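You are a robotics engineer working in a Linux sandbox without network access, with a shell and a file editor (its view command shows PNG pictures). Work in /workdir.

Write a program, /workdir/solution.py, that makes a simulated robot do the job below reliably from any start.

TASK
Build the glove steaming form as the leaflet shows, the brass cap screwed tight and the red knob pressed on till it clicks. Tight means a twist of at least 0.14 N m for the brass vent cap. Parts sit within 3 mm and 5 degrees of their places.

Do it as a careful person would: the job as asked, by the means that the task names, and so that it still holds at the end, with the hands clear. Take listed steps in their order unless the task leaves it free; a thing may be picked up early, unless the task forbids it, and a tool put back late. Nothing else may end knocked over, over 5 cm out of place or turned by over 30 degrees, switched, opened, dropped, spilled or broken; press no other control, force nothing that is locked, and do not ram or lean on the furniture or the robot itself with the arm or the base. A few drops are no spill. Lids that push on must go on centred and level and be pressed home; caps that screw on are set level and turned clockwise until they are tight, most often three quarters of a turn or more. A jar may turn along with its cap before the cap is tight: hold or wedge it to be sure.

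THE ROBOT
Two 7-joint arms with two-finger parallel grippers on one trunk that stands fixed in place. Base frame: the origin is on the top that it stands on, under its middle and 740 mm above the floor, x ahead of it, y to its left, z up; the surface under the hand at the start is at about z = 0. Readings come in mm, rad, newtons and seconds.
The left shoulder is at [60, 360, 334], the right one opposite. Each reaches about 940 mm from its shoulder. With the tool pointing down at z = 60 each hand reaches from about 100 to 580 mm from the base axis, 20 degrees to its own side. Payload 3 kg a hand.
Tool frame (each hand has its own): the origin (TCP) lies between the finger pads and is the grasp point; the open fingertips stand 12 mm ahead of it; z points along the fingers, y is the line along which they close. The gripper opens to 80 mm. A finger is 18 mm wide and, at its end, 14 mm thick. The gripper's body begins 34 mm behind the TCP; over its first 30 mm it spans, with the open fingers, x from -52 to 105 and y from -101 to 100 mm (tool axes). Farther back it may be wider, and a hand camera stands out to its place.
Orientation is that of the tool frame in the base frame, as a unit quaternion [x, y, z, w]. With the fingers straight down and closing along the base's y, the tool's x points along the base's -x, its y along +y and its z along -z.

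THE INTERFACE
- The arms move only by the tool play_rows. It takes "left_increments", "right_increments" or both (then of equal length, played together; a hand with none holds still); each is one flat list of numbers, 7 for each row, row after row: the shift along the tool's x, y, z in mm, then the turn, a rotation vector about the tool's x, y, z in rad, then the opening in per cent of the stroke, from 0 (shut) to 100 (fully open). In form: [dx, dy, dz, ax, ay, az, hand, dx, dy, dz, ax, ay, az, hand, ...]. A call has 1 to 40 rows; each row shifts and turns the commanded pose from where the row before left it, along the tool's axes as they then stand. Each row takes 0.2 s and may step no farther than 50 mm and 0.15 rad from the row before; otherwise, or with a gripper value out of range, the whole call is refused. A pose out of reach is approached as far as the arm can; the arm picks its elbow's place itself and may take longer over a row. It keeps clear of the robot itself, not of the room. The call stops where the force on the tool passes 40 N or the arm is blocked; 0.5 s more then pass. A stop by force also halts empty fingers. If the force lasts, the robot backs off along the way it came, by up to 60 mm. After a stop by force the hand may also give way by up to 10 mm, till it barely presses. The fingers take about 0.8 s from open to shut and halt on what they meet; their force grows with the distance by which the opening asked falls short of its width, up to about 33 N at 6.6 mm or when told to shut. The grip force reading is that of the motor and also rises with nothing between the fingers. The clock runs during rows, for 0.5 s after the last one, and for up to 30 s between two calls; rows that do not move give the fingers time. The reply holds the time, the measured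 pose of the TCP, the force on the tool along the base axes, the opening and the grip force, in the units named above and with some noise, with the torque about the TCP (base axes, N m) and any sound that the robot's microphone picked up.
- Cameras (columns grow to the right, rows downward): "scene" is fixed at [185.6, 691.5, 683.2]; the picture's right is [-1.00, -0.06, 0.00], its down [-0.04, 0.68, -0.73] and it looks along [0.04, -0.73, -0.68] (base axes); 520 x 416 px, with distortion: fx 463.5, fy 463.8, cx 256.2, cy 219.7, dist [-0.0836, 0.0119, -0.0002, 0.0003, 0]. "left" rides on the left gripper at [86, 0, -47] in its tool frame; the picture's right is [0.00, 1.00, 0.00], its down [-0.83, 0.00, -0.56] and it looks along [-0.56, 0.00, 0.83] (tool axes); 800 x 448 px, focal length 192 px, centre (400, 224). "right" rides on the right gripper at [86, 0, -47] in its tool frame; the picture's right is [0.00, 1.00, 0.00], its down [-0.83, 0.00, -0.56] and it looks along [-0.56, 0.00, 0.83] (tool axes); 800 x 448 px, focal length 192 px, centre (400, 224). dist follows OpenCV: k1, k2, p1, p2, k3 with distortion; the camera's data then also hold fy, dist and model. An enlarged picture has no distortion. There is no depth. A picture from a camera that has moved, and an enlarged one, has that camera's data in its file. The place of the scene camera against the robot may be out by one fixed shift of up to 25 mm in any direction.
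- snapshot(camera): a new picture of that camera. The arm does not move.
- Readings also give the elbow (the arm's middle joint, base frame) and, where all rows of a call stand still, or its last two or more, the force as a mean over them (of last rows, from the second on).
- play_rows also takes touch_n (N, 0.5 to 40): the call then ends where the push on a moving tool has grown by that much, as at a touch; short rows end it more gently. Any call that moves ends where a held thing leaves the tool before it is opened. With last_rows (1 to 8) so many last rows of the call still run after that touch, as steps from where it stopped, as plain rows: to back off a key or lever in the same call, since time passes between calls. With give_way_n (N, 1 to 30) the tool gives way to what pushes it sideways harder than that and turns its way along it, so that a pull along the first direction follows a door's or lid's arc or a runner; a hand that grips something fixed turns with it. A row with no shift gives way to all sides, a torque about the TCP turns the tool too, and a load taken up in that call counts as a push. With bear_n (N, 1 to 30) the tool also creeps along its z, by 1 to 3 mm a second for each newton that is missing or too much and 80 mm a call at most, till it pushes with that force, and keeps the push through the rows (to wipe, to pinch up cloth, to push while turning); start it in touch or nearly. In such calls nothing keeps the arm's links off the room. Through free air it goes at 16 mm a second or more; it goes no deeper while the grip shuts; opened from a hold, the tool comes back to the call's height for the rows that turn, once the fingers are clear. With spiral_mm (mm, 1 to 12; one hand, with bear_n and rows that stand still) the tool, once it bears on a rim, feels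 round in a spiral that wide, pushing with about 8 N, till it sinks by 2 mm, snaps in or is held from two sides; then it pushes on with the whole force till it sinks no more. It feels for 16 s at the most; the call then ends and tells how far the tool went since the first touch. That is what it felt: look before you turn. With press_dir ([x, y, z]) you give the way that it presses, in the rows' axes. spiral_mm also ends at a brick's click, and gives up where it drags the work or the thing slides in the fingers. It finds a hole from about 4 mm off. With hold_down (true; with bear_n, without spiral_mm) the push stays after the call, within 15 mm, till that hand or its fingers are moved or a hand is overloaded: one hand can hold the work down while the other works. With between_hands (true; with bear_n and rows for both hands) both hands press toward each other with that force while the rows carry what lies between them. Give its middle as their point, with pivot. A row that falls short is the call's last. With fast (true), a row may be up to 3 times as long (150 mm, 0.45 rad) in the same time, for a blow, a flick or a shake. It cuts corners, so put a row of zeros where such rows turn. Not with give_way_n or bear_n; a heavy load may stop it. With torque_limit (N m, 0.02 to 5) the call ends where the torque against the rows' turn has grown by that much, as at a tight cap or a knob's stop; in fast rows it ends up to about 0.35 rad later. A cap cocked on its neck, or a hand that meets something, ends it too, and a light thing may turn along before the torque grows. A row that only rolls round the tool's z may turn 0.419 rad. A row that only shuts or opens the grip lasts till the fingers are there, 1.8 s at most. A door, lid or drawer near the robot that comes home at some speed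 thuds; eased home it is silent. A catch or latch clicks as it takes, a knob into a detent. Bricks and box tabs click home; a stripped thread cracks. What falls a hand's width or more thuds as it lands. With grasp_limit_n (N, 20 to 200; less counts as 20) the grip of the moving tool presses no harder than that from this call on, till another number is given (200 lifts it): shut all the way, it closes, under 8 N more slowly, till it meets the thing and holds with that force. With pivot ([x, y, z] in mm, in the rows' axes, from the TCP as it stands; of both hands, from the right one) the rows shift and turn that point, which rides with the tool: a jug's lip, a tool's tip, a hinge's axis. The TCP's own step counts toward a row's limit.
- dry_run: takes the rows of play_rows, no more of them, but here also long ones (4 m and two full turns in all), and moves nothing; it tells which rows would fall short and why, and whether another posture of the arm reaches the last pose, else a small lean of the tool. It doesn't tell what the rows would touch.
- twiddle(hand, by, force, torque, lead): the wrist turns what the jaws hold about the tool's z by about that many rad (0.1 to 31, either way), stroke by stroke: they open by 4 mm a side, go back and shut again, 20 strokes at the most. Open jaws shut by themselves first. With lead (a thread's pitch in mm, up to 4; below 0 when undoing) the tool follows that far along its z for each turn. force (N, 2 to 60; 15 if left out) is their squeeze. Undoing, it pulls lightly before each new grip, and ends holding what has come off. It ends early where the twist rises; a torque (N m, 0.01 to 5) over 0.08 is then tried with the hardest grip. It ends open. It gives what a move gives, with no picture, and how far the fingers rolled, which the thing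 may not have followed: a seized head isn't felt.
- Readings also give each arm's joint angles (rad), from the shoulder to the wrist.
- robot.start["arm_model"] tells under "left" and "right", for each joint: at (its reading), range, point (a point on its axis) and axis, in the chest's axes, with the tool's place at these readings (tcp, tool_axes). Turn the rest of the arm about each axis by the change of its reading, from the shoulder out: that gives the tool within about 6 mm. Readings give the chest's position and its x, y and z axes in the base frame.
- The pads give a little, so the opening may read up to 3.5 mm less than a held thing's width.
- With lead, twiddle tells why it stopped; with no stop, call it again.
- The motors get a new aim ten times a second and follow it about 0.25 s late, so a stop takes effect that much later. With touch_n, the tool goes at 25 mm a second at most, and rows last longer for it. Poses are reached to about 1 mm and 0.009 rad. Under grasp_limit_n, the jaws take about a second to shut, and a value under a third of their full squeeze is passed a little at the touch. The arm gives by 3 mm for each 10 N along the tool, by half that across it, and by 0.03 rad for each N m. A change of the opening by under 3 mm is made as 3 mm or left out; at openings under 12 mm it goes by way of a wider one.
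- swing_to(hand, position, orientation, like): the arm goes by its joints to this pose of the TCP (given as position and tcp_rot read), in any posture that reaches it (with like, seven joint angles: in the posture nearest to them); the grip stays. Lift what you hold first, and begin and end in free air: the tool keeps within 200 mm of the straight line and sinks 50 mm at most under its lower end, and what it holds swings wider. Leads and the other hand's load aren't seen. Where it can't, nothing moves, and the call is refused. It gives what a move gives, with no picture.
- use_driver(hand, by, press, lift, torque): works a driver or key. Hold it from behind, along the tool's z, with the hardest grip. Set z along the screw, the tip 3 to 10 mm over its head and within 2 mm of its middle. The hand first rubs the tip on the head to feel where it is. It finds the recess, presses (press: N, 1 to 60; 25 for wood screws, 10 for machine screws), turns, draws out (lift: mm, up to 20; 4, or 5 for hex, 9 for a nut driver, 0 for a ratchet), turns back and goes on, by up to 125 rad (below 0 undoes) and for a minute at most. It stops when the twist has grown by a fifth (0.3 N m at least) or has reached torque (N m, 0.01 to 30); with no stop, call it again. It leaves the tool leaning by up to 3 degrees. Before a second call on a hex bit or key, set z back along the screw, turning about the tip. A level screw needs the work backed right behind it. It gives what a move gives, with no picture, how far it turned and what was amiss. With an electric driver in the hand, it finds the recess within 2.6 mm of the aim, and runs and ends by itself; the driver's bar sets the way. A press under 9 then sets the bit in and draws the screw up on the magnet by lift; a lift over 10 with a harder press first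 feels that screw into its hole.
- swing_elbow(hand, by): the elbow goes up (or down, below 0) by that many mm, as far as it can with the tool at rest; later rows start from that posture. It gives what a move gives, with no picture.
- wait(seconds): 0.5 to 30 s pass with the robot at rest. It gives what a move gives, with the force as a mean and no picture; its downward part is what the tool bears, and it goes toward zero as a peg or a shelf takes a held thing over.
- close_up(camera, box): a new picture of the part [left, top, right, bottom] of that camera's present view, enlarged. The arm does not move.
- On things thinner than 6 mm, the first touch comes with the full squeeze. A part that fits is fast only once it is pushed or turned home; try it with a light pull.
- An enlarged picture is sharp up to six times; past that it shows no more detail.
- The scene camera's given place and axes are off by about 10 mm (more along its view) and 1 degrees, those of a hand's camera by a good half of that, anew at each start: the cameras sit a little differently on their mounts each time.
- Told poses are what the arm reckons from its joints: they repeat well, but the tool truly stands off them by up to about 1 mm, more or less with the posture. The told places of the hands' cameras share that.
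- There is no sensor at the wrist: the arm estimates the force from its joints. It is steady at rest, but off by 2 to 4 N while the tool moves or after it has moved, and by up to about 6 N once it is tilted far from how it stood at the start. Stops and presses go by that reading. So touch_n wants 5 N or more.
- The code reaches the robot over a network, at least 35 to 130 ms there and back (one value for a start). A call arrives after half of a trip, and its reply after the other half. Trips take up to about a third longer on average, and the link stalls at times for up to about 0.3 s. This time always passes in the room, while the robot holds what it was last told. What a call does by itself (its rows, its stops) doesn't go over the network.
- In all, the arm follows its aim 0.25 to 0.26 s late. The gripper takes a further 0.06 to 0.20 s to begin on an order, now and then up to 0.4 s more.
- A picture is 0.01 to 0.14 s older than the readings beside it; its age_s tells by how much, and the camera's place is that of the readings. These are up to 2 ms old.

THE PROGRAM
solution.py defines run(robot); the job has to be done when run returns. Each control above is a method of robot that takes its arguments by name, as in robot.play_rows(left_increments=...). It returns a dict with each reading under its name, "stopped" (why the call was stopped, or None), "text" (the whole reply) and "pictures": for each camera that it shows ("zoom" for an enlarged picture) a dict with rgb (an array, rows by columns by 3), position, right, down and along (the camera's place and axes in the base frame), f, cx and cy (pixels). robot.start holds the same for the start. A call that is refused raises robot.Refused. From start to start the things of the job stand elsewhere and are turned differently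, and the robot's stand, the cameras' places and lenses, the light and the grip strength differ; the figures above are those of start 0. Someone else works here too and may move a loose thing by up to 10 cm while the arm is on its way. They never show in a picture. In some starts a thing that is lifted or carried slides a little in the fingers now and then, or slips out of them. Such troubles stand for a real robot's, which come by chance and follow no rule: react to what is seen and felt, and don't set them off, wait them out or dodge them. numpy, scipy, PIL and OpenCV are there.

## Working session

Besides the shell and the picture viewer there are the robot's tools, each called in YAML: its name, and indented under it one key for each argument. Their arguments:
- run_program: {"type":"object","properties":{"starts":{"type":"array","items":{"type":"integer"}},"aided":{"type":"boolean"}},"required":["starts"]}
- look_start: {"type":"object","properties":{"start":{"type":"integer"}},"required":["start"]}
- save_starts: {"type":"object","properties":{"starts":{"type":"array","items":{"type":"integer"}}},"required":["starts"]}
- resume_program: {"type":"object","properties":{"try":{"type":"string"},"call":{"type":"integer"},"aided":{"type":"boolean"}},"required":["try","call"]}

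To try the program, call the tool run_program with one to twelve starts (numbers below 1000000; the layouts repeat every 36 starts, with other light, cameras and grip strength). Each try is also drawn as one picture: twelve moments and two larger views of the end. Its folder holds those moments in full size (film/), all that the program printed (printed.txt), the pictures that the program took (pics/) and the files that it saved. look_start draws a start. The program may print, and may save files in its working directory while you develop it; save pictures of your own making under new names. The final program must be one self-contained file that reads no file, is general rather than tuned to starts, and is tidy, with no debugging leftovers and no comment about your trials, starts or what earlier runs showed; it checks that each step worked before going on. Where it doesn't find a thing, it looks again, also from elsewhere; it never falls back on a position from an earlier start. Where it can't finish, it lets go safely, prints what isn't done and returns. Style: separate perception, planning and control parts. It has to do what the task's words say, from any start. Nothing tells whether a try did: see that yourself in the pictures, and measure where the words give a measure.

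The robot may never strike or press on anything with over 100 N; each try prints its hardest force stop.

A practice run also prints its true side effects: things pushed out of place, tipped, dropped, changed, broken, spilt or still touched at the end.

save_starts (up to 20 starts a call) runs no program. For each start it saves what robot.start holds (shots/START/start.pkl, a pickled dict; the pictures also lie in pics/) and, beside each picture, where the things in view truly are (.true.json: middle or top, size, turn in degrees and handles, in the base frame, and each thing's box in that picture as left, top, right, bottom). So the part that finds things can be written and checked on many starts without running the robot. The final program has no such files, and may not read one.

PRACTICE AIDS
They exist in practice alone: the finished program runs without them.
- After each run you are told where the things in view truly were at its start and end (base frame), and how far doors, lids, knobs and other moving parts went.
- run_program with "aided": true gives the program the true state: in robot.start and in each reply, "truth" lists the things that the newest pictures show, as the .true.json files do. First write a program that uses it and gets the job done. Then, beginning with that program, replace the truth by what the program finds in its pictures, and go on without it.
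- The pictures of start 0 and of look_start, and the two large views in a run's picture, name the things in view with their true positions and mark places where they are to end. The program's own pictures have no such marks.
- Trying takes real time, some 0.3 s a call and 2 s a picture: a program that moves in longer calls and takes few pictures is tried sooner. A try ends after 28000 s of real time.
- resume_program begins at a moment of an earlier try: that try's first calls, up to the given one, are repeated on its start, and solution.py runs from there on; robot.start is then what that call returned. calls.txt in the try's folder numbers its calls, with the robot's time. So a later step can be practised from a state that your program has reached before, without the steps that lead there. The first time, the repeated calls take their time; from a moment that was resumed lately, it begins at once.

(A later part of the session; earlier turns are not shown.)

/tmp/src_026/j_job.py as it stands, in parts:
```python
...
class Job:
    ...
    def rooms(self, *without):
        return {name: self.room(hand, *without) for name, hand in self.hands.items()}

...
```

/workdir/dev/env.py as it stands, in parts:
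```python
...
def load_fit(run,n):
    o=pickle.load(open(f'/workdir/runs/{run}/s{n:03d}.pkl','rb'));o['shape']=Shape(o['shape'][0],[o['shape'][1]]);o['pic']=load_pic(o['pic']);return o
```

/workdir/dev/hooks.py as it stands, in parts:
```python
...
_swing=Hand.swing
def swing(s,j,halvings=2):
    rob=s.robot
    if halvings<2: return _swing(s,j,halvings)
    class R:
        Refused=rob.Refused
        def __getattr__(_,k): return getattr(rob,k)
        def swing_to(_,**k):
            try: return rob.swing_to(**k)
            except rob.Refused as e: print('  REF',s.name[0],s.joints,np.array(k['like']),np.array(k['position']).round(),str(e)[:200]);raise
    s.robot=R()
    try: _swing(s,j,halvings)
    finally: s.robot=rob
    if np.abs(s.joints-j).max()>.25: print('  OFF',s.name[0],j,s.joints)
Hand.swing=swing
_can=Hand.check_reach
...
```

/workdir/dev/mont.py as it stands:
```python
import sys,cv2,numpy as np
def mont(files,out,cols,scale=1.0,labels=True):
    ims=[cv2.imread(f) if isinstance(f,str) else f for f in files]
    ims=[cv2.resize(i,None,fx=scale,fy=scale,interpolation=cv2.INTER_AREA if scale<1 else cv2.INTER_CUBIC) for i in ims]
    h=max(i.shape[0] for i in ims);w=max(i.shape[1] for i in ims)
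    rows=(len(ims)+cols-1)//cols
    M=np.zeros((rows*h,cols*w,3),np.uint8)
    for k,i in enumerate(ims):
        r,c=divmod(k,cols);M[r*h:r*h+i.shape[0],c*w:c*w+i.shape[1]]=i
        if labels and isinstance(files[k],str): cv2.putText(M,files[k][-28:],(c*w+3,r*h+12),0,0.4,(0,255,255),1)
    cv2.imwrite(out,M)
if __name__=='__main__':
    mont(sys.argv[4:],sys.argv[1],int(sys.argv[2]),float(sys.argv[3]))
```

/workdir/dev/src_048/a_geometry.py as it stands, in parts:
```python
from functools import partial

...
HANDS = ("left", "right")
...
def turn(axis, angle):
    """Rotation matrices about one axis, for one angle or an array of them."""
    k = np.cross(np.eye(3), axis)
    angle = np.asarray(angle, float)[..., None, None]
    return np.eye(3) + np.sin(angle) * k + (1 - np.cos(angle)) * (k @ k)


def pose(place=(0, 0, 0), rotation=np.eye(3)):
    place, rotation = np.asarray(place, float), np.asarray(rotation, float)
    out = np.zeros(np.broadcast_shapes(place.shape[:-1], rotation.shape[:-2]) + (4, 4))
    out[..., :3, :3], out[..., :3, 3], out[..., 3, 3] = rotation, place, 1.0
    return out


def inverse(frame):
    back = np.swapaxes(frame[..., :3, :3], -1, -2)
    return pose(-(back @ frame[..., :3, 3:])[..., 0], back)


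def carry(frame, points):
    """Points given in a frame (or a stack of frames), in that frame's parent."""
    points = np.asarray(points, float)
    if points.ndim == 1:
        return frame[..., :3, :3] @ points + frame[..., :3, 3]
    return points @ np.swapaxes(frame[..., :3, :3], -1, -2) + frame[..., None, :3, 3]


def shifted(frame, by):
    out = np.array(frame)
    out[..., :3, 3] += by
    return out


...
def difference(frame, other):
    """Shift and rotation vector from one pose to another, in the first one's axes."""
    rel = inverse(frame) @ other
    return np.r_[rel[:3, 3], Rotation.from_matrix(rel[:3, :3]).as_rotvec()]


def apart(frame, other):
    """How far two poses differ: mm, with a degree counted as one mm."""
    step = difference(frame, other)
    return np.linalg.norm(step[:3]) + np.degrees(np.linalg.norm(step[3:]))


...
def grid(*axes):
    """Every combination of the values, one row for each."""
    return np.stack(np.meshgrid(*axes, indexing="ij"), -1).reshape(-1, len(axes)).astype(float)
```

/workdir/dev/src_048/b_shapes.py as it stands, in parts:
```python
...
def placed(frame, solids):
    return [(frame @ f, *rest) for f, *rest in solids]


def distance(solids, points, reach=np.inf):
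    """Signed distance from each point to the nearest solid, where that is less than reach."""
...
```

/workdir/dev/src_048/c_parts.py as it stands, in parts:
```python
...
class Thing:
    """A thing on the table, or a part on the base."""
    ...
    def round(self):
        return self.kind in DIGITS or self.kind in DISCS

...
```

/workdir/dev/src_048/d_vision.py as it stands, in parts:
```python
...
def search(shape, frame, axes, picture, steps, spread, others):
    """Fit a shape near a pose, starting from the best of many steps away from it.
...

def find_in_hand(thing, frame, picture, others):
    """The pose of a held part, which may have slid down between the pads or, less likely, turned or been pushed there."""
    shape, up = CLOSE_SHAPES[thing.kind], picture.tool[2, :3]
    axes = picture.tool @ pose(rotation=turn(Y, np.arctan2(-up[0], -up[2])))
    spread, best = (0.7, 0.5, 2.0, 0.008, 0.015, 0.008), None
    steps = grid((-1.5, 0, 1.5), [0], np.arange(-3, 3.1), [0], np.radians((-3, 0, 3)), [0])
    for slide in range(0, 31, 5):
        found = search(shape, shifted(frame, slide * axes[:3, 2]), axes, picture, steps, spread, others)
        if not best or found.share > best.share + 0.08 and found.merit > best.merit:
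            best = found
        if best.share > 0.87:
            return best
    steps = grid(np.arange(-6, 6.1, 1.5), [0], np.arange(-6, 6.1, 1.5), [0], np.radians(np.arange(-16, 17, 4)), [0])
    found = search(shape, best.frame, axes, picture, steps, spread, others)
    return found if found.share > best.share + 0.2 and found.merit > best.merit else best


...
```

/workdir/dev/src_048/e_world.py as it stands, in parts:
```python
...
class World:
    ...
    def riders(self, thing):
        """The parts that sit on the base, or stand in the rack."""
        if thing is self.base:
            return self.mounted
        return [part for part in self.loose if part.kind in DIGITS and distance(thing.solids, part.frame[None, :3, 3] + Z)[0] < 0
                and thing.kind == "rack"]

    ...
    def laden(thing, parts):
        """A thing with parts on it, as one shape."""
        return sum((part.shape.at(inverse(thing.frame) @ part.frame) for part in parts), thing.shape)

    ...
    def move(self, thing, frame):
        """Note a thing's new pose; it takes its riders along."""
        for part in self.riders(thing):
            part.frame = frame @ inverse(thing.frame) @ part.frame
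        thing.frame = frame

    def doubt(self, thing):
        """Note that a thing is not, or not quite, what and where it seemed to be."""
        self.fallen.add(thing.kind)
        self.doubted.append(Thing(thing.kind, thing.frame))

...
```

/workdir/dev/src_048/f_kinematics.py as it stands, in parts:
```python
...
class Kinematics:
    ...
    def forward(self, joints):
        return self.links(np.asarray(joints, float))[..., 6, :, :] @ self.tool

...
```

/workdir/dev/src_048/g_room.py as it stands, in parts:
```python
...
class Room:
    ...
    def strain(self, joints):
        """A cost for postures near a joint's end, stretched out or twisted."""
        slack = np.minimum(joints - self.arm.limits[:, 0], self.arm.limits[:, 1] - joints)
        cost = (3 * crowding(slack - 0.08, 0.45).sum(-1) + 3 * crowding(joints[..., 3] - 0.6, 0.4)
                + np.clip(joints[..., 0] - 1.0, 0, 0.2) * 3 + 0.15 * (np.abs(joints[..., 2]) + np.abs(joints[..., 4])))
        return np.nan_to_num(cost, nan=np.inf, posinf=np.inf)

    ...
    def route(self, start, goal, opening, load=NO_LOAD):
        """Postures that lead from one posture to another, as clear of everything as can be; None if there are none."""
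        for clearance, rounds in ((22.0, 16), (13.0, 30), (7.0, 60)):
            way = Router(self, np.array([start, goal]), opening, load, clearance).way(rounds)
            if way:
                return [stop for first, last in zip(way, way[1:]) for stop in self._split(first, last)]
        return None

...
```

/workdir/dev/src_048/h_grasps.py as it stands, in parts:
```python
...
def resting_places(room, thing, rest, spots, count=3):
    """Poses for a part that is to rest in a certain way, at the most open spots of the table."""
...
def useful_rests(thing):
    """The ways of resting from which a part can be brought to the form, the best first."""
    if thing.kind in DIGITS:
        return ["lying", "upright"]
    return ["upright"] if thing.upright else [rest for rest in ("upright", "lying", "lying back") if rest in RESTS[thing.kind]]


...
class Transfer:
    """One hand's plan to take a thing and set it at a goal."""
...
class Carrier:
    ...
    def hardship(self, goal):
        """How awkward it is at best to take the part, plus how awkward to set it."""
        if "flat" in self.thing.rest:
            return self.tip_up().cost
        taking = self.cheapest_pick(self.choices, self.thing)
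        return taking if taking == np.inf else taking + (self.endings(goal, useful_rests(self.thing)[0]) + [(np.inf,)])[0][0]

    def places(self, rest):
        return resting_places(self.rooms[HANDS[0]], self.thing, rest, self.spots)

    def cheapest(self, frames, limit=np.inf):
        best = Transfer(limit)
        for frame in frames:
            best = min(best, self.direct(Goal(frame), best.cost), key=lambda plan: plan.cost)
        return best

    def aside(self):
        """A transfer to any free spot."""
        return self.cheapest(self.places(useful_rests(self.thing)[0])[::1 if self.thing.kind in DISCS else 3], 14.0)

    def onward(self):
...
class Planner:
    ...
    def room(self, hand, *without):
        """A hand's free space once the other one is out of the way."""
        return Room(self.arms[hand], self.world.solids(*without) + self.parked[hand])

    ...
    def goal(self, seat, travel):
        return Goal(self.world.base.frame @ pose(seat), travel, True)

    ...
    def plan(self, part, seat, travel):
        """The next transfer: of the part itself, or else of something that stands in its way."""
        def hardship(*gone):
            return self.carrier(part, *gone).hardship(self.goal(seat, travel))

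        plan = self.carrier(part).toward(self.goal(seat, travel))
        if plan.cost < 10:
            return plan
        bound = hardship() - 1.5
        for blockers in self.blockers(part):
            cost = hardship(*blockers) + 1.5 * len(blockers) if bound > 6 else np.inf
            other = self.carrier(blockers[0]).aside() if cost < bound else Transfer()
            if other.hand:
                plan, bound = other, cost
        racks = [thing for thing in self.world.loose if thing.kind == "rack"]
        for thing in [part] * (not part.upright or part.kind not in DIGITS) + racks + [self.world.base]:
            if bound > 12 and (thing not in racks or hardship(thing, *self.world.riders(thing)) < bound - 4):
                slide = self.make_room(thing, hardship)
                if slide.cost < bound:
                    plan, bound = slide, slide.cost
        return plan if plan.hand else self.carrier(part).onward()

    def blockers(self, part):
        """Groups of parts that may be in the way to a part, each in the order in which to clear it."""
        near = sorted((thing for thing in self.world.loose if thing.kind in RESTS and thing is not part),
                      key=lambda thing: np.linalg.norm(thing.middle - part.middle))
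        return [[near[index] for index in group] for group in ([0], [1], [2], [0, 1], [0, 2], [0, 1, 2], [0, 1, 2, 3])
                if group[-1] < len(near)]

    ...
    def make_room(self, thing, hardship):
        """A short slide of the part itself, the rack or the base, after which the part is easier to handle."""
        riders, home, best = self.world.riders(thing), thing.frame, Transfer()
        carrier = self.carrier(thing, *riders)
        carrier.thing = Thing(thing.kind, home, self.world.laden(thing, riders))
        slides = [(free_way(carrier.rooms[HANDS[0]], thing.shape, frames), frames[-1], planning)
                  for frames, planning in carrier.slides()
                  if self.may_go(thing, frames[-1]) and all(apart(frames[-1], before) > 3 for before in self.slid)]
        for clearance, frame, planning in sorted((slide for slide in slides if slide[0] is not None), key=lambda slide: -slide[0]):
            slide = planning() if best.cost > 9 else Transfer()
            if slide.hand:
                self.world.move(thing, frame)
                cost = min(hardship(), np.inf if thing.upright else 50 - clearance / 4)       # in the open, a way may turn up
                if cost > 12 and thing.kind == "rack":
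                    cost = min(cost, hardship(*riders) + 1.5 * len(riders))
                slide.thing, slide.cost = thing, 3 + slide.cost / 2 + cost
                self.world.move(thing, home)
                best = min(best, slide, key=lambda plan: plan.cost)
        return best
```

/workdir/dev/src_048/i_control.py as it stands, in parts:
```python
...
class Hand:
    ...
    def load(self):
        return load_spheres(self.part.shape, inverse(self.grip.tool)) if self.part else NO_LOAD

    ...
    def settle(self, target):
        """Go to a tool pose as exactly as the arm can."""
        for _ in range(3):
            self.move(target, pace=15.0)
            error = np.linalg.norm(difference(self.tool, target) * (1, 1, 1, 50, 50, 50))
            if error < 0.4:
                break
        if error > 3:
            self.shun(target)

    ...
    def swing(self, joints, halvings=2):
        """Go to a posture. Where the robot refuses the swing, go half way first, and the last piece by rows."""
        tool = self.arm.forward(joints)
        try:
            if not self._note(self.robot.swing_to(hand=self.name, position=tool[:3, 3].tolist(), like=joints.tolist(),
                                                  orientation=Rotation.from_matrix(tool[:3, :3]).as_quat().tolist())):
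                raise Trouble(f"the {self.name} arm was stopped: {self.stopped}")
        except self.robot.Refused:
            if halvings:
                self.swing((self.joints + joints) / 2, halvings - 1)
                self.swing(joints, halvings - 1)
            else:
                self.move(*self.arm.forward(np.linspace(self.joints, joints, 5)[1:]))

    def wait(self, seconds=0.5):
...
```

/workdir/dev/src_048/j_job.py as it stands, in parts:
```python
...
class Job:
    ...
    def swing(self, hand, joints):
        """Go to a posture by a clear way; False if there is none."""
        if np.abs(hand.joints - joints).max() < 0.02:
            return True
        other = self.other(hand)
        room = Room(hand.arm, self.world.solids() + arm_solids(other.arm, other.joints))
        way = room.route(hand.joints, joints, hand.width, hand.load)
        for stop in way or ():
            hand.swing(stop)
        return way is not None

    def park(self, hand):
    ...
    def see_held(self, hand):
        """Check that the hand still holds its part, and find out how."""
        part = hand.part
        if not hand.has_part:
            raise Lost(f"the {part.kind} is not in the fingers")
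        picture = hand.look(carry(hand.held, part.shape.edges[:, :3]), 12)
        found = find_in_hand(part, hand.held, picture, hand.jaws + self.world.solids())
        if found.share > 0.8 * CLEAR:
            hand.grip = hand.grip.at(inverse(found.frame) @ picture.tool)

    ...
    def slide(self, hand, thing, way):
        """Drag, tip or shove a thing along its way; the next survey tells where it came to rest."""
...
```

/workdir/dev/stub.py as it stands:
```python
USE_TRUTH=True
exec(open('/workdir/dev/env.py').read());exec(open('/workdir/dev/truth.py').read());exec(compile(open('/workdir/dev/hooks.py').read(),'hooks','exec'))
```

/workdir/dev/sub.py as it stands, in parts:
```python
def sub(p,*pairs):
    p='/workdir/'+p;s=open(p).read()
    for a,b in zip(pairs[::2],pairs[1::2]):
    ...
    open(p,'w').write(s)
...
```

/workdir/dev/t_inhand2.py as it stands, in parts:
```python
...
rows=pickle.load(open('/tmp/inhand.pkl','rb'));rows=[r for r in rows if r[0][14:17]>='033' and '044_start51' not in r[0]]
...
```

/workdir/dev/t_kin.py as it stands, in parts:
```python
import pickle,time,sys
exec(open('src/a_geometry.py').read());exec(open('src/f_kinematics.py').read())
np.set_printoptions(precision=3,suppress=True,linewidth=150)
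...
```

```bash
cd /workdir; python - <<'E'
import sys;sys.path.insert(0,'dev')
from sub import sub,cut
sub('src/a_geometry.py','from functools import partial','from contextlib import contextmanager\nfrom functools import partial')
sub('src/e_world.py','''    def doubt(self, thing):''','''    @contextmanager
    def supposing(self, thing, frame):
        """For a while, take a thing to be at another pose."""
        home = thing.frame
        self.move(thing, frame)
        yield
        self.move(thing, home)

    def doubt(self, thing):''')
sub('src/h_grasps.py','''    def aside(self):
        """A transfer to any free spot."""
        return self.cheapest(self.places(useful_rests(self.thing)[0])[::1 if self.thing.kind in DISCS else 3], 14.0)
''','''    def aside(self, part):
        """A transfer to any free spot that lies well away from another part."""
        spots = self.spots[np.linalg.norm(self.spots - part.middle, axis=1) > 200]
        frames = resting_places(self.rooms[HANDS[0]], self.thing, useful_rests(self.thing)[0], spots)
        return self.cheapest(frames[::1 if self.thing.kind in DISCS else 3], 14.0)
''','''        for blockers in self.blockers(part):
            cost = hardship(*blockers) + 1.5 * len(blockers) if bound > 6 else np.inf
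            other = self.carrier(blockers[0]).aside() if cost < bound else Transfer()
            if other.hand:
                plan, bound = other, cost
''','''        for first, *others in self.blockers(part):
            effort = 1.5 * (1 + len(others))
            clearing = self.carrier(first).aside(part) if bound > 6 and hardship(first, *others) + effort < bound else Transfer()
            if clearing.hand:
                with self.world.supposing(first, clearing.goal.frame):
                    cost = hardship(*others) + effort
                if cost < bound:
                    plan, bound = clearing, cost
''','''        riders, home, best = self.world.riders(thing), thing.frame, Transfer()
        carrier = self.carrier(thing, *riders)
        carrier.thing = Thing(thing.kind, home, self.world.laden(thing, riders))''','''        riders, best = self.world.riders(thing), Transfer()
        carrier = self.carrier(thing, *riders)
        carrier.thing = Thing(thing.kind, thing.frame, self.world.laden(thing, riders))''','''                self.world.move(thing, frame)
                cost = min(hardship(), np.inf if thing.upright else 50 - clearance / 4)       # in the open, a way may turn up
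                if cost > 12 and thing.kind == "rack":
                    cost = min(cost, hardship(*riders) + 1.5 * len(riders))
                slide.thing, slide.cost = thing, 3 + slide.cost / 2 + cost
                self.world.move(thing, home)
''','''                with self.world.supposing(thing, frame):
                    cost = min(hardship(), np.inf if thing.upright else 50 - clearance / 4)       # in the open, a way may turn up
                    if cost > 12 and thing.kind == "rack":
                        cost = min(cost, hardship(*riders) + 1.5 * len(riders))
                slide.thing, slide.cost = thing, 3 + slide.cost / 2 + cost
''')
sub('src/g_room.py','''                + np.clip(joints[..., 0] - 1.0, 0, 0.2) * 3 + 0.15 * (np.abs(joints[..., 2]) + np.abs(joints[..., 4])))''',
'''                + 3 * np.clip(joints[..., 0] - 1.0, 0, 0.2) + 5 * np.clip(np.abs(joints[..., 2]) - 1.7, 0, 0.5)
                + 0.15 * (np.abs(joints[..., 2]) + np.abs(joints[..., 4])))''')
sub('src/i_control.py','''        """Go to a posture. Where the robot refuses the swing, go half way first, and the last piece by rows."""''',
'''        """Go to a posture; False if the arm took another one.

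        Where the robot refuses the swing, go half way first, and the last piece by rows."""''',
'''                self.swing((self.joints + joints) / 2, halvings - 1)
                self.swing(joints, halvings - 1)
            else:
                self.move(*self.arm.forward(np.linspace(self.joints, joints, 5)[1:]))
''','''                return self.swing((self.joints + joints) / 2, halvings - 1) and self.swing(joints, halvings - 1)
            self.move(*self.arm.forward(np.linspace(self.joints, joints, 5)[1:]))
        return np.abs(self.joints - joints).max() < 0.4
''')
sub('src/j_job.py','''        """Go to a posture by a clear way; False if there is none."""''','''        """Go to a posture by a clear way, which is planned anew if the arm leaves it; False if there is none."""''',
'''        way = room.route(hand.joints, joints, hand.width, hand.load)
        for stop in way or ():
            hand.swing(stop)
        return way is not None
''','''        for _ in range(3):
            way = room.route(hand.joints, joints, hand.width, hand.load)
            if way is None or all(hand.swing(stop) for stop in way) or apart(hand.tool, hand.arm.forward(joints)) < 10:
                return way is not None
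        return False
''')
sub('dev/hooks.py','''    try: _swing(s,j,halvings)
    finally: s.robot=rob
    if np.abs(s.joints-j).max()>.25: print('  OFF',s.name[0],j,s.joints)
''','''    try: ok=_swing(s,j,halvings)
    finally: s.robot=rob
    if np.abs(s.joints-j).max()>.25: print('  OFF',s.name[0],j,s.joints)
    return ok
''')
E
cat dev/t_inhand.py; cat dev/t_inhand2.py; cat dev/show.py; cat dev/env.py
```

```text
# python dev/t_inhand.py list : all in-hand fits with a jump
import sys;A=sys.argv[1:]
exec(open('/workdir/dev/env.py').read())
rows=[]
for f in sorted(glob.glob('/workdir/runs/0[2-9]*/s[0-9]*.pkl')):
    o=pickle.load(open(f,'rb'))
    if not isinstance(o,dict) or o.get('who')!='see_held' or 'kind' not in o: continue
    tool=o['pic']['tool'];d=difference(inverse(tool)@o['frame'],inverse(tool)@o['found'])
    a=inverse(tool)@o['frame'];b=inverse(tool)@o['found'];m=difference(np.eye(4),b@inverse(a))
    rows.append((f,o['kind'],o['share'],m*[1,1,1,57.3,57.3,57.3],tool[2,:3]))
pickle.dump(rows,open('/tmp/inhand.pkl','wb'))
print(len(rows))
for f,k,s,m,up in rows:
    if np.linalg.norm(m[:3])>2.5 or np.linalg.norm(m[3:])>4: print(f[14:-4],k,f'{s:.2f}',m.round(1),'up',up.round(1))
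# python dev/t_inhand2.py PART/NPARTS [kind]: refit stored in-hand pictures from slid starts
import sys;A=sys.argv[1:]
exec(open('/workdir/dev/env.py').read())
import collections
rows=pickle.load(open('/tmp/inhand.pkl','rb'));rows=[r for r in rows if r[0][14:17]>='033' and '044_start51' not in r[0]]
rng=np.random.default_rng(1);by=collections.defaultdict(list)
for r in rows: by[r[1]].append(r)
sel=[]
for k,v in sorted(by.items()):
    if len(A)>1 and k not in A[1:]: continue
    idx=rng.permutation(len(v))[:90 if k=='palm' else 25];sel+=[v[i] for i in idx]
i,n=map(int,A[0].split('/'));o42=load_fit('047_start145',42);g42=inverse(o42['pic'].tool)@o42['found']
res=collections.defaultdict(list);t0=time.process_time()
for f,k,s,m,up in sel[i::n]:
    run,num=f.split('/')[-2],int(f[-7:-4]);o=load_fit(run,num);pic=o['pic'];true=o['found']
    if run=='047_start145' and 43<=num<=111: true=pic.tool@g42
    elif run=='047_start145' and 111<num<=116: continue
    down=pic.tool[:3,:3]@(pic.tool[2,:3]*(-1,0,-1))
    for sl in (0,4,11,21):
        start=shifted(true,-sl*down)
        r=find_in_hand(Thing(k,start),start,pic,o['others']);got=r.frame if r.share>0.8*CLEAR else start
        d=carry(got,SHAPES[k].middle*(1,1,0))-true[:3,3]-true[:3,:3]@(SHAPES[k].middle*(1,1,0));e=max(np.linalg.norm(d[:2])*2/1.2,abs(d[2])*2/3);res[k,sl].append((e,r.share))
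        if e>2 and '-v' in sys.argv[0:1]+[os.environ.get('V','')]: print(run,num,k,sl,d.round(1),f'e{e:.1f} s{r.share:.2f} was {s:.2f}',up.round(1))
for k in sorted({k for k,_ in res}): print(k,' '.join(f"{sl}: {np.mean(np.array(res[k,sl])[:,0]>2):.2f}" for sl in (0,4,11,21)),'n',len(res[k,0]),'share',np.median(np.array(res[k,0])[:,1]).round(2))
print('cpu',time.process_time()-t0)
# python dev/show.py RUN N...  -> dev/m.png : close fits with overlay
import sys;A=sys.argv[1:]
exec(open('/workdir/dev/env.py').read())
ims=[]
for n in A[1:]:
    o=load_fit(A[0],int(n));im=overlay(o['pic'],o['shape'],o['found'],o['others'],0.8);cv2.putText(im,f"{n} {o['who']} {o['kind']}",(4,16),0,.6,(0,255,255),2);ims.append(im)
    print(n,o['kind'],o['found'][:3,3],Thing(o['kind'],o['found']).rest,o['found'][2,:3])
mont(ims,'/workdir/dev/m.png',2 if len(ims)<=6 else 3,1.0 if len(ims)<=6 else .75)
import sys,glob,pickle,time,os
sys.path.insert(0,'/workdir/dev')
for _f in sorted(glob.glob('/workdir/src/*.py')): exec(compile(open(_f).read(),_f,'exec'))
from mont import mont
np.set_printoptions(precision=2,suppress=True,linewidth=170)
def overlay(pic,shape,frame,others=(),scale=1.0,im=None):
    if im is None: im=cv2.resize(pic.rgb[...,::-1].astype(np.uint8),None,fx=scale,fy=scale,interpolation=cv2.INTER_CUBIC)
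    pts,tan=visible_edges(shape,frame,pic,others)
    if not len(pts): return im
    px,n=pic.across(carry(frame,pts),tan@frame[:3,:3].T)
    d,w=find_edges(pic,px,n,2)
    for p,dd,ww in zip(px,d,w):
        cv2.circle(im,tuple(np.round(((p+.5)*scale-.5)*8).astype(int)),10,(0,255,0) if abs(dd)<1.3 and ww>.3 else (255,0,255),-1,cv2.LINE_AA,3)
    return im
def load_pic(d):
    p=Picture.__new__(Picture);rgb=cv2.imdecode(d['png'],1)
    Picture.__init__(p,dict(right=X,down=Y,along=Z,f=d['focal'],cx=d['centre'][0]+.5,cy=d['centre'][1]+.5,rgb=rgb),np.zeros(3),np.eye(4));p.tool,p.frame=d['tool'],d['frame']
    if 'blocked' in d: p.blocked=cv2.imdecode(d['blocked'],0)>0
    return p
def load_fit(run,n):
    o=pickle.load(open(f'/workdir/runs/{run}/s{n:03d}.pkl','rb'));o['shape']=Shape(o['shape'][0],[o['shape'][1]]);o['pic']=load_pic(o['pic']);return o
```

```bash
cd /workdir; export OMP_NUM_THREADS=1 OPENBLAS_NUM_THREADS=1; cat > /tmp/t.py <<'E'
exec(open('/workdir/dev/env.py').read())
for run,n in (('049_start172',33),('049_start172',34),('047_start145',43)):
    o=load_fit(run,n);pic=o['pic'];frame=o['frame'];k=o['kind'];others=o['others']
    shape, up = CLOSE_SHAPES[k], pic.tool[2, :3]
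    axes = pic.tool @ pose(rotation=turn(Y, np.arctan2(-up[0], -up[2])))
    spread=(0.7, 0.5, 2.0, 0.008, 0.015, 0.008)
    steps = grid((-1.5, 0, 1.5), [0], np.arange(-3, 3.1), [0], np.radians((-3, 0, 3)), [0])
    D=lambda f:(difference(axes,f.frame@inverse(frame)@axes)*[1,1,1,57.3,57.3,57.3]).round(1)
    print(run,n,k,o['who'])
    for slide in range(0,31,5):
        f=search(shape, shifted(frame, slide * axes[:3, 2]), axes, pic, steps, spread, others);print('  ',slide,D(f),f'{f.share:.2f} {f.count} {f.merit:.0f}')
    steps = grid(np.arange(-6, 6.1, 1.5), [0], np.arange(-6, 6.1, 1.5), [0], np.radians(np.arange(-16, 17, 4)), [0])
    f=search(shape, frame, axes, pic, steps, spread, others);print('  wide',D(f),f'{f.share:.2f} {f.count} {f.merit:.0f}')
E
python /tmp/t.py; python dev/show.py 049_start172 32 33 34 35; grep -n "#3[0-9] " runs/049_start172/log.txt | cut -c1-120
```

```text
049_start172 33 thumb see_held
   0 [ 0.5  0.1  1.1 -0.  -0.1  0.3] 0.67 29 15
   5 [ 0.3 -0.5  5.6  0.1  0.1  0.1] 0.67 30 15
   10 [-0.6  0.4 10.8 -0.1 -0.1  0.2] 0.73 36 23
   15 [-1.1  0.1 13.6 -0.  -0.3 -0. ] 0.69 33 18
   20 [-2.  -0.2 15.4  0.1 -2.8 -0.2] 0.78 38 27
   25 [-3.6  0.3 22.4 -0.1 -3.5  0.1] 0.64 34 15
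   30 [-3.9  0.3 23.9 -0.1 -3.5  0.3] 0.63 36 15
  wide [ 0.5  0.1  1.1 -0.  -0.1  0.3] 0.67 29 15
049_start172 34 thumb see_held
   0 [ 0.3 -0.1 -1.   0.   0.3 -0.2] 0.45 21 -5
   5 [-0.1  0.5  3.9 -0.2 -0.1  0.3] 0.41 20 -9
   10 [-0.9  0.5  7.5 -0.2 -0.7  0.5] 0.47 26 -3
   15 [-2.9  0.  11.7 -0.  -3.4 -0.2] 0.43 27 -9
   20 [-2.5  0.  18.2 -0.  -2.9 -0.1] 0.37 23 -17
   25 [-3.  -0.5 22.6  0.2 -3.1 -0.2] 0.40 25 -13
   30 [-4.  -0.1 27.6  0.1 -3.7  0.1] 0.41 26 -12
  wide [-2.9 -0.2 -7.4  0.1 -4.   0.2] 0.59 27 8
047_start145 43 palm see_held
   0 [ 0.7  0.2  0.  -0.1  0.3 -0.2] 0.77 47 33
   5 [ 0.2 -0.1  2.1 -0.1  3.7  0. ] 0.70 49 28
   10 [ 1.  -0.   9.3  0.1  0.5 -0.1] 0.30 16 -21
   15 [ 1.3 -0.1 13.1  0.   3.2 -0.1] 0.27 13 -22
   20 [ 0.3  0.2 19.6  0.   3.3  0.1] 0.16 10 -41
   25 [ 0.3  0.  25.8  0.   0.1 -0. ] 0.08 9 -91
   30 [ 0.  -0.  29.1  0.1 -0.  -0.1] 0.06 7 -97
  wide [ 0.7  0.2  0.  -0.1  0.3 -0.2] 0.77 47 33
32 thumb [ 271.78 -205.72   10.95] lying [-1.  0.  0.]
33 thumb [ 253.15 -197.77   56.69] lying [ 1.   -0.   -0.05]
34 thumb [405.51 -19.94  46.99] lying [ 0.97 -0.26  0.01]
35 thumb [406.05 -20.96  17.25] lying [ 0.97 -0.26  0.01]
52:    #30 seated 0.5 0.3 0.3 0.0 -0.3 -0.1 s0.92 n98
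55:    #31 loose 0.1 0.2 -0.0 -0.0 0.0 -2.4 s0.62 n40
58:    #32 loose 0.1 0.2 -0.0 -0.0 0.0 -0.1 s0.68 n43
60:    #33 held -2.0 -0.2 15.4 0.1 -2.8 -0.2 s0.78 n38
61:    #34 held 0.3 -0.1 -1.0 0.0 0.3 -0.2 s0.45 n21
62:    #35 held 0.4 0.1 -2.7 -0.0 0.4 -0.0 s0.60 n28
64:    #36 held 0.2 -0.6 -5.2 0.1 0.2 0.1 s0.79 n34
65:    #37 held 0.1 -0.1 0.6 0.0 -0.0 -0.0 s0.59 n27
66:    #38 held 0.5 0.3 -1.8 -0.0 0.2 0.3 s0.55 n24
67:    #39 held 1.6 0.7 -5.6 -0.1 1.1 0.4 s0.93 n43
```

View /workdir/dev/m.png

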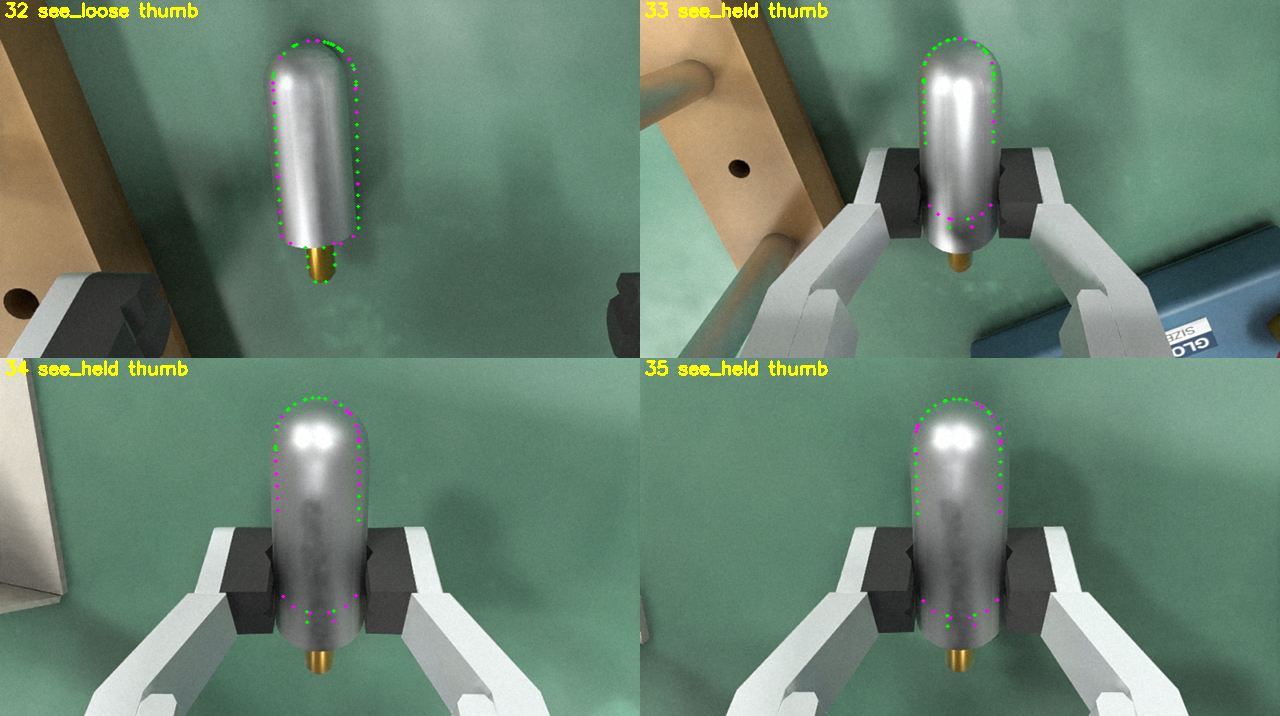

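```bash
cd /workdir; cat src/c_parts.py; grep -n "grasp True" runs/049_start172/log.txt | cut -c1-80
```

```text
# =============================================================================
# The parts, as the leaflet shows them. Each frame lies in the middle of the
# part's underside; the base has its label toward -y and the thick post toward -x.
# =============================================================================

PLATE_TOP, POST_TOP, PEG = 24.0, 97.0, 16.0
POSTS = ((-14.0, 12.0), (15.0, 8.0))        # x and diameter
POST_ROW = 50.0
STEM, STUD = (-68.0, -40.0), (68.0, -40.0)
STEM_TOP, STUD_TOP = 42.0, 39.0
CUFF_HEIGHT, PALM_HEIGHT, STEP_HEIGHT, RACK_HEIGHT = 45.0, 82.0, 40.0, 22.0
SOCKETS, THUMB_SOCKET = (-30.0, -10.0, 10.0, 30.0), -54.0
RACK_HOLES = (-90.0, -45.0, 0.0, 45.0, 90.0)


def hexagon(x, y, z, width, count):
    angles = np.pi / 2 + np.arange(6) * np.pi / 3
    return loop(np.c_[x + width / 3 ** 0.5 * np.cos(angles), y + width / 3 ** 0.5 * np.sin(angles), np.full(6, z)], count)


def base_shape():
    solids = solid((0, 0, 12), (190, 150, 24), 4, 4)
    edges = [rectangle(-91, 91, -71, 71, 20, 14, 4), rectangle(-91, 91, -71, 71, 4, 6, 4),
             rectangle(-35.2, 35.2, -63.1, -53.1, 24.1, 6), line((-35, -41.1, 24.1), (35, -41.1, 24.1), 6)]
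    for x, size in POSTS:
        solids += rod(x, POST_ROW, PLATE_TOP, POST_TOP, size - 0.3, 2.5)
        edges += [line((x, POST_ROW, 27), (x, POST_ROW, 93), 12, size / 2 - 0.15),
                  ring(x, POST_ROW, POST_TOP - 0.3, size - 3, 10), ring(x, POST_ROW, PLATE_TOP, size - 0.3, 8)]
    for (x, y), nut, shoulder, size, end, top in ((STEM, 14, 31.6, 5.8, 5, STEM_TOP), (STUD, 19.3, 29.6, 9.8, 7.7, STUD_TOP)):
        solids += rod(x, y, PLATE_TOP, shoulder, nut) + rod(x, y, PLATE_TOP, top - 0.3, size, 1.5)
        edges += [hexagon(x, y, shoulder, nut, 3), hexagon(x, y, PLATE_TOP, nut, 2), ring(x, y, top - 0.3, end, 8),
                  line((x, y, shoulder + 1), (x, y, top - 2), 3, size / 2)]
    return Shape(solids, edges)


def cuff_shape():
    solids = solid((0, 0, 22.5), (62, 30, 45), 13) + solid((0, 0, 10), (65, 35, 20), 16)
    edges = [oval(0, 0, CUFF_HEIGHT, 62.1, 30.1, 48, power=3), oval(0, 0, 0, 68, 38, 20, power=3)]
    edges += [ring(x, 0, z, size + 0.4, 16) for x, size in POSTS for z in (0, CUFF_HEIGHT)]
    edges += [line((x, 0, z - 1), (x, 0, z + 1), 1, 18.8 - z / 11.5) for x in (-15.8, 15.8) for z in range(5, 41, 5)]
    return Shape(solids, edges)


def palm_shape():
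    solids = (solid((0, 0, 58), (81, 23.8, 48), 1.2, 1.2) + solid((0, 0, 20), (62, 23.8, 40), 1.2, 1.2)
              + solid((-48, 0, 34.3), (35.6, 23.8, 11.4), 1.2, 1.2) + solid((-35, 0, 25), (30, 23.8, 14), 1.2, 1.2))
    edges = [rectangle(-39.3, 39.3, -10.7, 10.7, PALM_HEIGHT - 1.2, 10, 1.2), ring(THUMB_SOCKET, 0, STEP_HEIGHT, 8.5, 12),
             rectangle(-64.6, -39.3, -10.7, 10.7, STEP_HEIGHT - 1.2, 5, 1.2), rectangle(-30, 29, -10.7, 10.7, 1.2, 4, 1.2),
             line((-64.6, -10.7, 29.6), (-64.6, 10.7, 29.6), 5, 1.2)]
    edges += [ring(x, 0, PALM_HEIGHT, 8.5, 12) for x in SOCKETS]
    for y in (-10.7, 10.7):
        edges += [line((x, y, 44), (x, y, 78), 6, 1.2) for x in (-39.3, 39.3)] + [line((-64.6, y, 31), (-64.6, y, 38), 2, 1.2)]
        edges += [line((39.3, y, 37), (29.5, y, 0), 4, 1.2), line((-64.6, y, 29.6), (-30.7, y, 1.2), 4, 1.2)]
    return Shape(solids, edges)


def vents_shape():
    """Some of the steam holes in the palm's faces; they only show from near by."""
    face = Shape([], [ring(x, z, 0, 2.4, 4) for x, z in grid((-24, 0, 24), (23, 45, 67))])
    return face.at(pose(12 * Y, turn(X, np.pi / 2))) + face.at(pose(-12 * Y, turn(X, np.pi / 2)))


def digit_shape(size, length):
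    solids = rod(0, 0, PEG, length - size / 2, size) + rod(0, 0, length - size, length, size, size / 2) + rod(0, 0, 0, PEG, 8, 1.5)
    return Shape(solids, [line((0, 0, PEG + 1), (0, 0, length - size / 2), 12, size / 2), ball((0, 0, length - size / 2), size, 26),
                          ring(0, 0, PEG, size, 14), line((0, 0, 2), (0, 0, PEG), 4, 3.9), ring(0, 0, 0.3, 6, 6)])


def disc_shape(size, low, high, hub, bore):
    edges = [ring(0, 0, high - 1.2, size, 32, 1.2), ring(0, 0, low + 0.5, size, 24, 0.5), ring(0, 0, 0, bore, 16),
             line((0, 0, low + 2), (0, 0, high - 2), 3, size / 2)]
    return Shape(rod(0, 0, low, high, size, 1.2) + rod(0, 0, 0, high - 2, hub, 1.2), edges + [ring(0, 0, 0, hub, 10)] * (low > 0))


def rack_shape():
    return Shape(solid((0, 0, 11), (230, 50, RACK_HEIGHT)),
                 [rectangle(-115, 115, -25, 25, z, 14) for z in (0, RACK_HEIGHT)]
                 + [ring(x, 0, RACK_HEIGHT, 9.2, 10) for x in RACK_HOLES[1::2]])


def leaflet_shape():
    """A folded card that stands like a tent, its printed side toward -y."""
    ridge, solids = np.array([0, 50.0, 265.0]), solid((0, 0, 1), (420, 193, 2))
    for foot in (-96.5 * Y, 96.5 * Y):
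        side = ridge - foot
        solids += solid(foot * 0.98 + side / 2, (420, 4, np.linalg.norm(side)), rotation=turn(X, -np.arctan2(side[1], side[2])))
    return Shape(solids, [loop([(-210, -96.5, 2), (210, -96.5, 2), ridge + 210 * X, ridge - 210 * X], 24)])


def jaw_edges(opening):
    """The clear edges of the gripper's own two fingers, in the tool's frame."""
    edges = np.vstack([
        line((7.47, 1, 10.77), (7.47, 13.5, 10.77), 14), line((8.83, 9.44, -5), (8.83, 9.44, 6), 10),
        line((8.72, 14.38, -5), (8.72, 14.38, 6), 10), line((-8.77, 0.5, -5.51), (-8.77, 7.5, -5.51), 10),
        line((-8, 8.02, -5.96), (8, 8.02, -5.96), 12), line((-8.3, -0.03, -5.5), (-3.8, -0.03, -5.5), 5),
        line((9.01, 16.39, -7.25), (10.19, 23.79, -20.08), 14), line((-9.06, 8.77, -7.32), (-10.05, 15.54, -19.1), 12)])
    edges[:, 1] += opening / 2
    return Shape([], [edges, edges * (1, -1, 1, 1, -1, 1, 1)])


def jaw_solids(opening):
    """What of the gripper can hide things from its camera."""
    solids = solid((0, 0, -57), (42, 204, 46))
    for side in (-1, 1):
        for y, z, size in ((7.2, 3, (17.5, 14.4, 18)), (14, -10, (19, 12, 9)), (19, -18, (21, 13, 9)), (19, -28, (21, 15, 12))):
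            solids += solid((0, side * (opening / 2 + y), z), size)
    return solids


# What of the robot stands on the table: the camera pole and the feet of the two arms.
POLE = (rod(0, 0, 0, 45, 110) + solid((-5, 0, 60), (90, 60, 50), 15) + solid((-16, 0, 92), (188, 54, 16), 6)
        + solid((-98, 0, 477), (64, 64, 800), 32, rotation=turn(Y, -0.22)))
ARM_FEET = [part for y in (-360, 360) for part in
            rod(60, y, 0, 140, 156) + rod(60, y, 0, 390, 124) + solid((0, y, 12), (180, 220, 24), 15)]

SHAPES = {
    "base": base_shape(), "rack": rack_shape(), "cuff": cuff_shape(), "palm": palm_shape(),
    "cap": disc_shape(28, 0, 16, 20, 10), "knob": disc_shape(32, 6, 18, 14, 6), "thumb": digit_shape(22, 70),
    "short finger": digit_shape(17, 63), "medium finger": digit_shape(17, 80), "long finger": digit_shape(17, 94),
    "leaflet": leaflet_shape(),
}
CLOSE_SHAPES = {**SHAPES, "palm": SHAPES["palm"] + vents_shape()}
DIGITS = {"thumb": (22.0, 70.0), "short finger": (17.0, 63.0), "medium finger": (17.0, 80.0), "long finger": (17.0, 94.0)}
DISCS = {"cap": 28.0, "knob": 32.0}
PALM_FOOT = PLATE_TOP + CUFF_HEIGHT
FINGER_FOOT = PALM_FOOT + PALM_HEIGHT - PEG

# The leaflet's steps: the kind of part, its place on the base, and how far above that it first meets the work.
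STEPS = [
    ("cap", (*STUD, 30.0), STUD_TOP - 30.0),
    ("knob", (*STEM, 32.0), STEM_TOP - 32.0),
    ("cuff", (0.0, POST_ROW, PLATE_TOP), POST_TOP - PLATE_TOP),
    ("palm", (0.0, POST_ROW, PALM_FOOT), POST_TOP - PALM_FOOT),
    ("thumb", (THUMB_SOCKET, POST_ROW, PALM_FOOT + STEP_HEIGHT - PEG), PEG),
    ("short finger", (SOCKETS[3], POST_ROW, FINGER_FOOT), PEG),
    ("medium finger", (SOCKETS[2], POST_ROW, FINGER_FOOT), PEG),
    ("medium finger", (SOCKETS[0], POST_ROW, FINGER_FOOT), PEG),
    ("long finger", (SOCKETS[1], POST_ROW, FINGER_FOOT), PEG),
]


def rests_for(kind):
    """The ways that a part can rest on a level face, each as its pose over the spot on which it rests."""
    height = SHAPES[kind].height
    rests = {"upright": pose(), "upside down": pose(height * Z, turn(X, np.pi))}
    if kind in DIGITS:
        return {"upright": pose(), "lying": pose((-height / 2, 0, DIGITS[kind][0] / 2), turn(Y, np.pi / 2))}
    if kind in DISCS:
        return {**rests, "lying": pose((-height / 2, 0, DISCS[kind] / 2), turn(Y, np.pi / 2))}
    if kind == "cuff":
        return {**rests, "lying": pose((0, 22.5, 20.4), turn(X, 1.693)), "lying back": pose((0, -22.5, 20.4), turn(X, -1.693)),
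                "on end": pose((-22.5, 0, 34), turn(Y, 1.65)), "on end back": pose((22.5, 0, 34), turn(Y, -1.65))}
    return {**rests, "lying": pose((-41, 0, 40.2), turn(Y, np.pi / 2)), "slanted": pose((38, 0, 20), turn(Y, -0.7)),
            "flat": pose((0, 41, 12), turn(X, np.pi / 2)), "flat back": pose((0, -41, 12), turn(X, -np.pi / 2))}


RESTS = {kind: rests_for(kind) for kind, _, _ in STEPS}

# The half turns after which a part looks nearly the same.
TWINS = {kind: [pose(SHAPES[kind].middle, turn(axis, np.pi)) @ pose(-SHAPES[kind].middle) for axis in axes]
         for kind, axes in (("cap", [X]), ("knob", [X]), ("cuff", [X, Y, Z]))}


class Thing:
    """A thing on the table, or a part on the base."""

    def __init__(self, kind, frame, shape=None):
        self.kind, self.frame, self.shape = kind, frame, shape or SHAPES[kind]

    @property
    def solids(self):
        return placed(self.frame, self.shape.solids)

    @property
    def middle(self):
        return carry(self.frame, self.shape.middle)

    @property
    def round(self):
        return self.kind in DIGITS or self.kind in DISCS

    @property
    def rest(self):
        """The name of the way that it rests."""
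        up, rests = self.frame[2, :3], RESTS.get(self.kind, {"upright": pose()})
        leans = {name: abs(angle_between(rest[2, :3], Z) - angle_between(up, Z)) if self.round else angle_between(rest[2, :3], up)
                 for name, rest in rests.items()}
        return min(leans, key=leans.get) if min(leans.values()) < 0.15 else "leaning"

    def gap(self, solids):
        """How far it is from the table and from these solids."""
        points = np.vstack([self.shape.at(self.frame).rims(1e4 * axis)[0] for axis in (X, Y)])
        return min(points[:, 2].min(), distance(solids, points, 60.0).min())

    @property
    def upright(self):
        return self.frame[2, 2] > 0.95
6:t=21..57 cpu 0.3 grasp True w=27.5
23:t=239..251 cpu 0.2 grasp True w=31.0
34:t=283..308 cpu 0.4 grasp True w=32.6
45:t=335..349 cpu 0.2 grasp True w=23.9
59:t=395..418 cpu 0.2 grasp True w=20.7
80:tw0.03 t=488..516 cpu 0.2 grasp True w=21.1
88:tw-0.01 t=535..549 cpu 0.2 grasp True w=21.8
99:t=570..600 cpu 0.8 grasp True w=16.7
111:t=624..639 cpu 0.2 grasp True w=16.2
122:t=662..680 cpu 0.2 grasp True w=16.7
133:t=703..719 cpu 0.2 grasp True w=16.0
```

```bash
cd /workdir; export OMP_NUM_THREADS=1 OPENBLAS_NUM_THREADS=1; python - <<'E'
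import sys;sys.path.insert(0,'dev')
from sub import sub,cut
sub('src/d_vision.py','''def find_in_hand(thing, frame, picture, others):
    """The pose of a held part, which may have slid down between the pads or, less likely, turned or been pushed there."""
    shape, up = CLOSE_SHAPES[thing.kind], picture.tool[2, :3]
''','''def find_in_hand(thing, frame, picture, opening, others):
    """The pose of a held part, which may have slid down between the pads or, less likely, turned or been pushed there."""
    def looseness(there):
        return max(distance(placed(there, shape.solids), pads).min(), 0)

    shape, up = CLOSE_SHAPES[thing.kind], picture.tool[2, :3]
    pads = carry(picture.tool, grid((-7, 0, 7), (-opening / 2, opening / 2), (-4, 3, 10)))
''','''        if not best or found.share > best.share + 0.08 and found.merit > best.merit:
            best = found
''','''        if not best or found.share > best.share + 0.08 and found.merit > best.merit and looseness(found.frame) < looseness(frame) + 0.5:
            best = found
''')
sub('src/j_job.py','find_in_hand(part, hand.held, picture, hand.jaws','find_in_hand(part, hand.held, picture, hand.width, hand.jaws')
sub('dev/t_inhand2.py',"r=find_in_hand(Thing(k,start),start,pic,o['others'])","r=find_in_hand(Thing(k,start),start,pic,2*abs((inverse(pic.tool)@o['others'][1][0])[1,3])-14.4,o['others'])")
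E
cat > /tmp/t.py <<'E'
exec(open('/workdir/dev/env.py').read())
# refit all stored in-hand pictures of the late batches in which a slide was found
for f in sorted(glob.glob('/workdir/runs/04[89]*/s[0-9]*.pkl')):
    o=pickle.load(open(f,'rb'))
    if not isinstance(o,dict) or o.get('who')!='see_held': continue
    if np.linalg.norm(carry(o['found'],SHAPES[o['kind']].middle)-carry(o['frame'],SHAPES[o['kind']].middle))<3: continue
    o=load_fit(f.split('/')[-2],int(f[-7:-4]));pic=o['pic'];w=2*abs((inverse(pic.tool)@o['others'][1][0])[1,3])-14.4
    r=find_in_hand(Thing(o['kind'],o['frame']),o['frame'],pic,w,o['others']);m=SHAPES[o['kind']].middle
    print(f[14:-4],o['kind'],f'w{w:.1f}',(carry(o['found'],m)-carry(o['frame'],m)).round(1),f"{o['share']:.2f}",'->',(carry(r.frame,m)-carry(o['frame'],m)).round(1),f'{r.share:.2f}')
E
python /tmp/t.py
```

```text
048_start181/s022 cuff w30.9 [-0.7 -2.2 -4.1] 1.00 -> [-0.7 -2.2 -4.1] 1.00
048_start233/s060 short finger w15.0 [  0.3   0.3 -23.6] 0.91 -> [  0.3   0.3 -23.6] 0.91
049_start169/s050 medium finger w15.7 [  0.8  -0.7 -23.5] 0.98 -> [  0.8  -0.7 -23.5] 0.98
049_start169/s057 medium finger w15.4 [  1.8  -0.6 -23.4] 0.95 -> [  1.8  -0.6 -23.4] 0.95
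049_start172/s033 thumb w20.9 [  0.7   2.2 -15.4] 0.78 -> [-0.7 -1.8  0.1] 0.90
049_start172/s036 thumb w20.9 [ 0.2 -0.7  5.2] 0.79 -> [ 0.2 -0.7  5.2] 0.79
049_start172/s039 thumb w20.9 [ 1.8 -0.7  5.6] 0.93 -> [ 1.8 -0.7  5.6] 0.93
049_start175/s034 thumb w20.9 [-0.8  3.8 -0.3] 0.83 -> [-0.8  3.8 -0.3] 0.83
```

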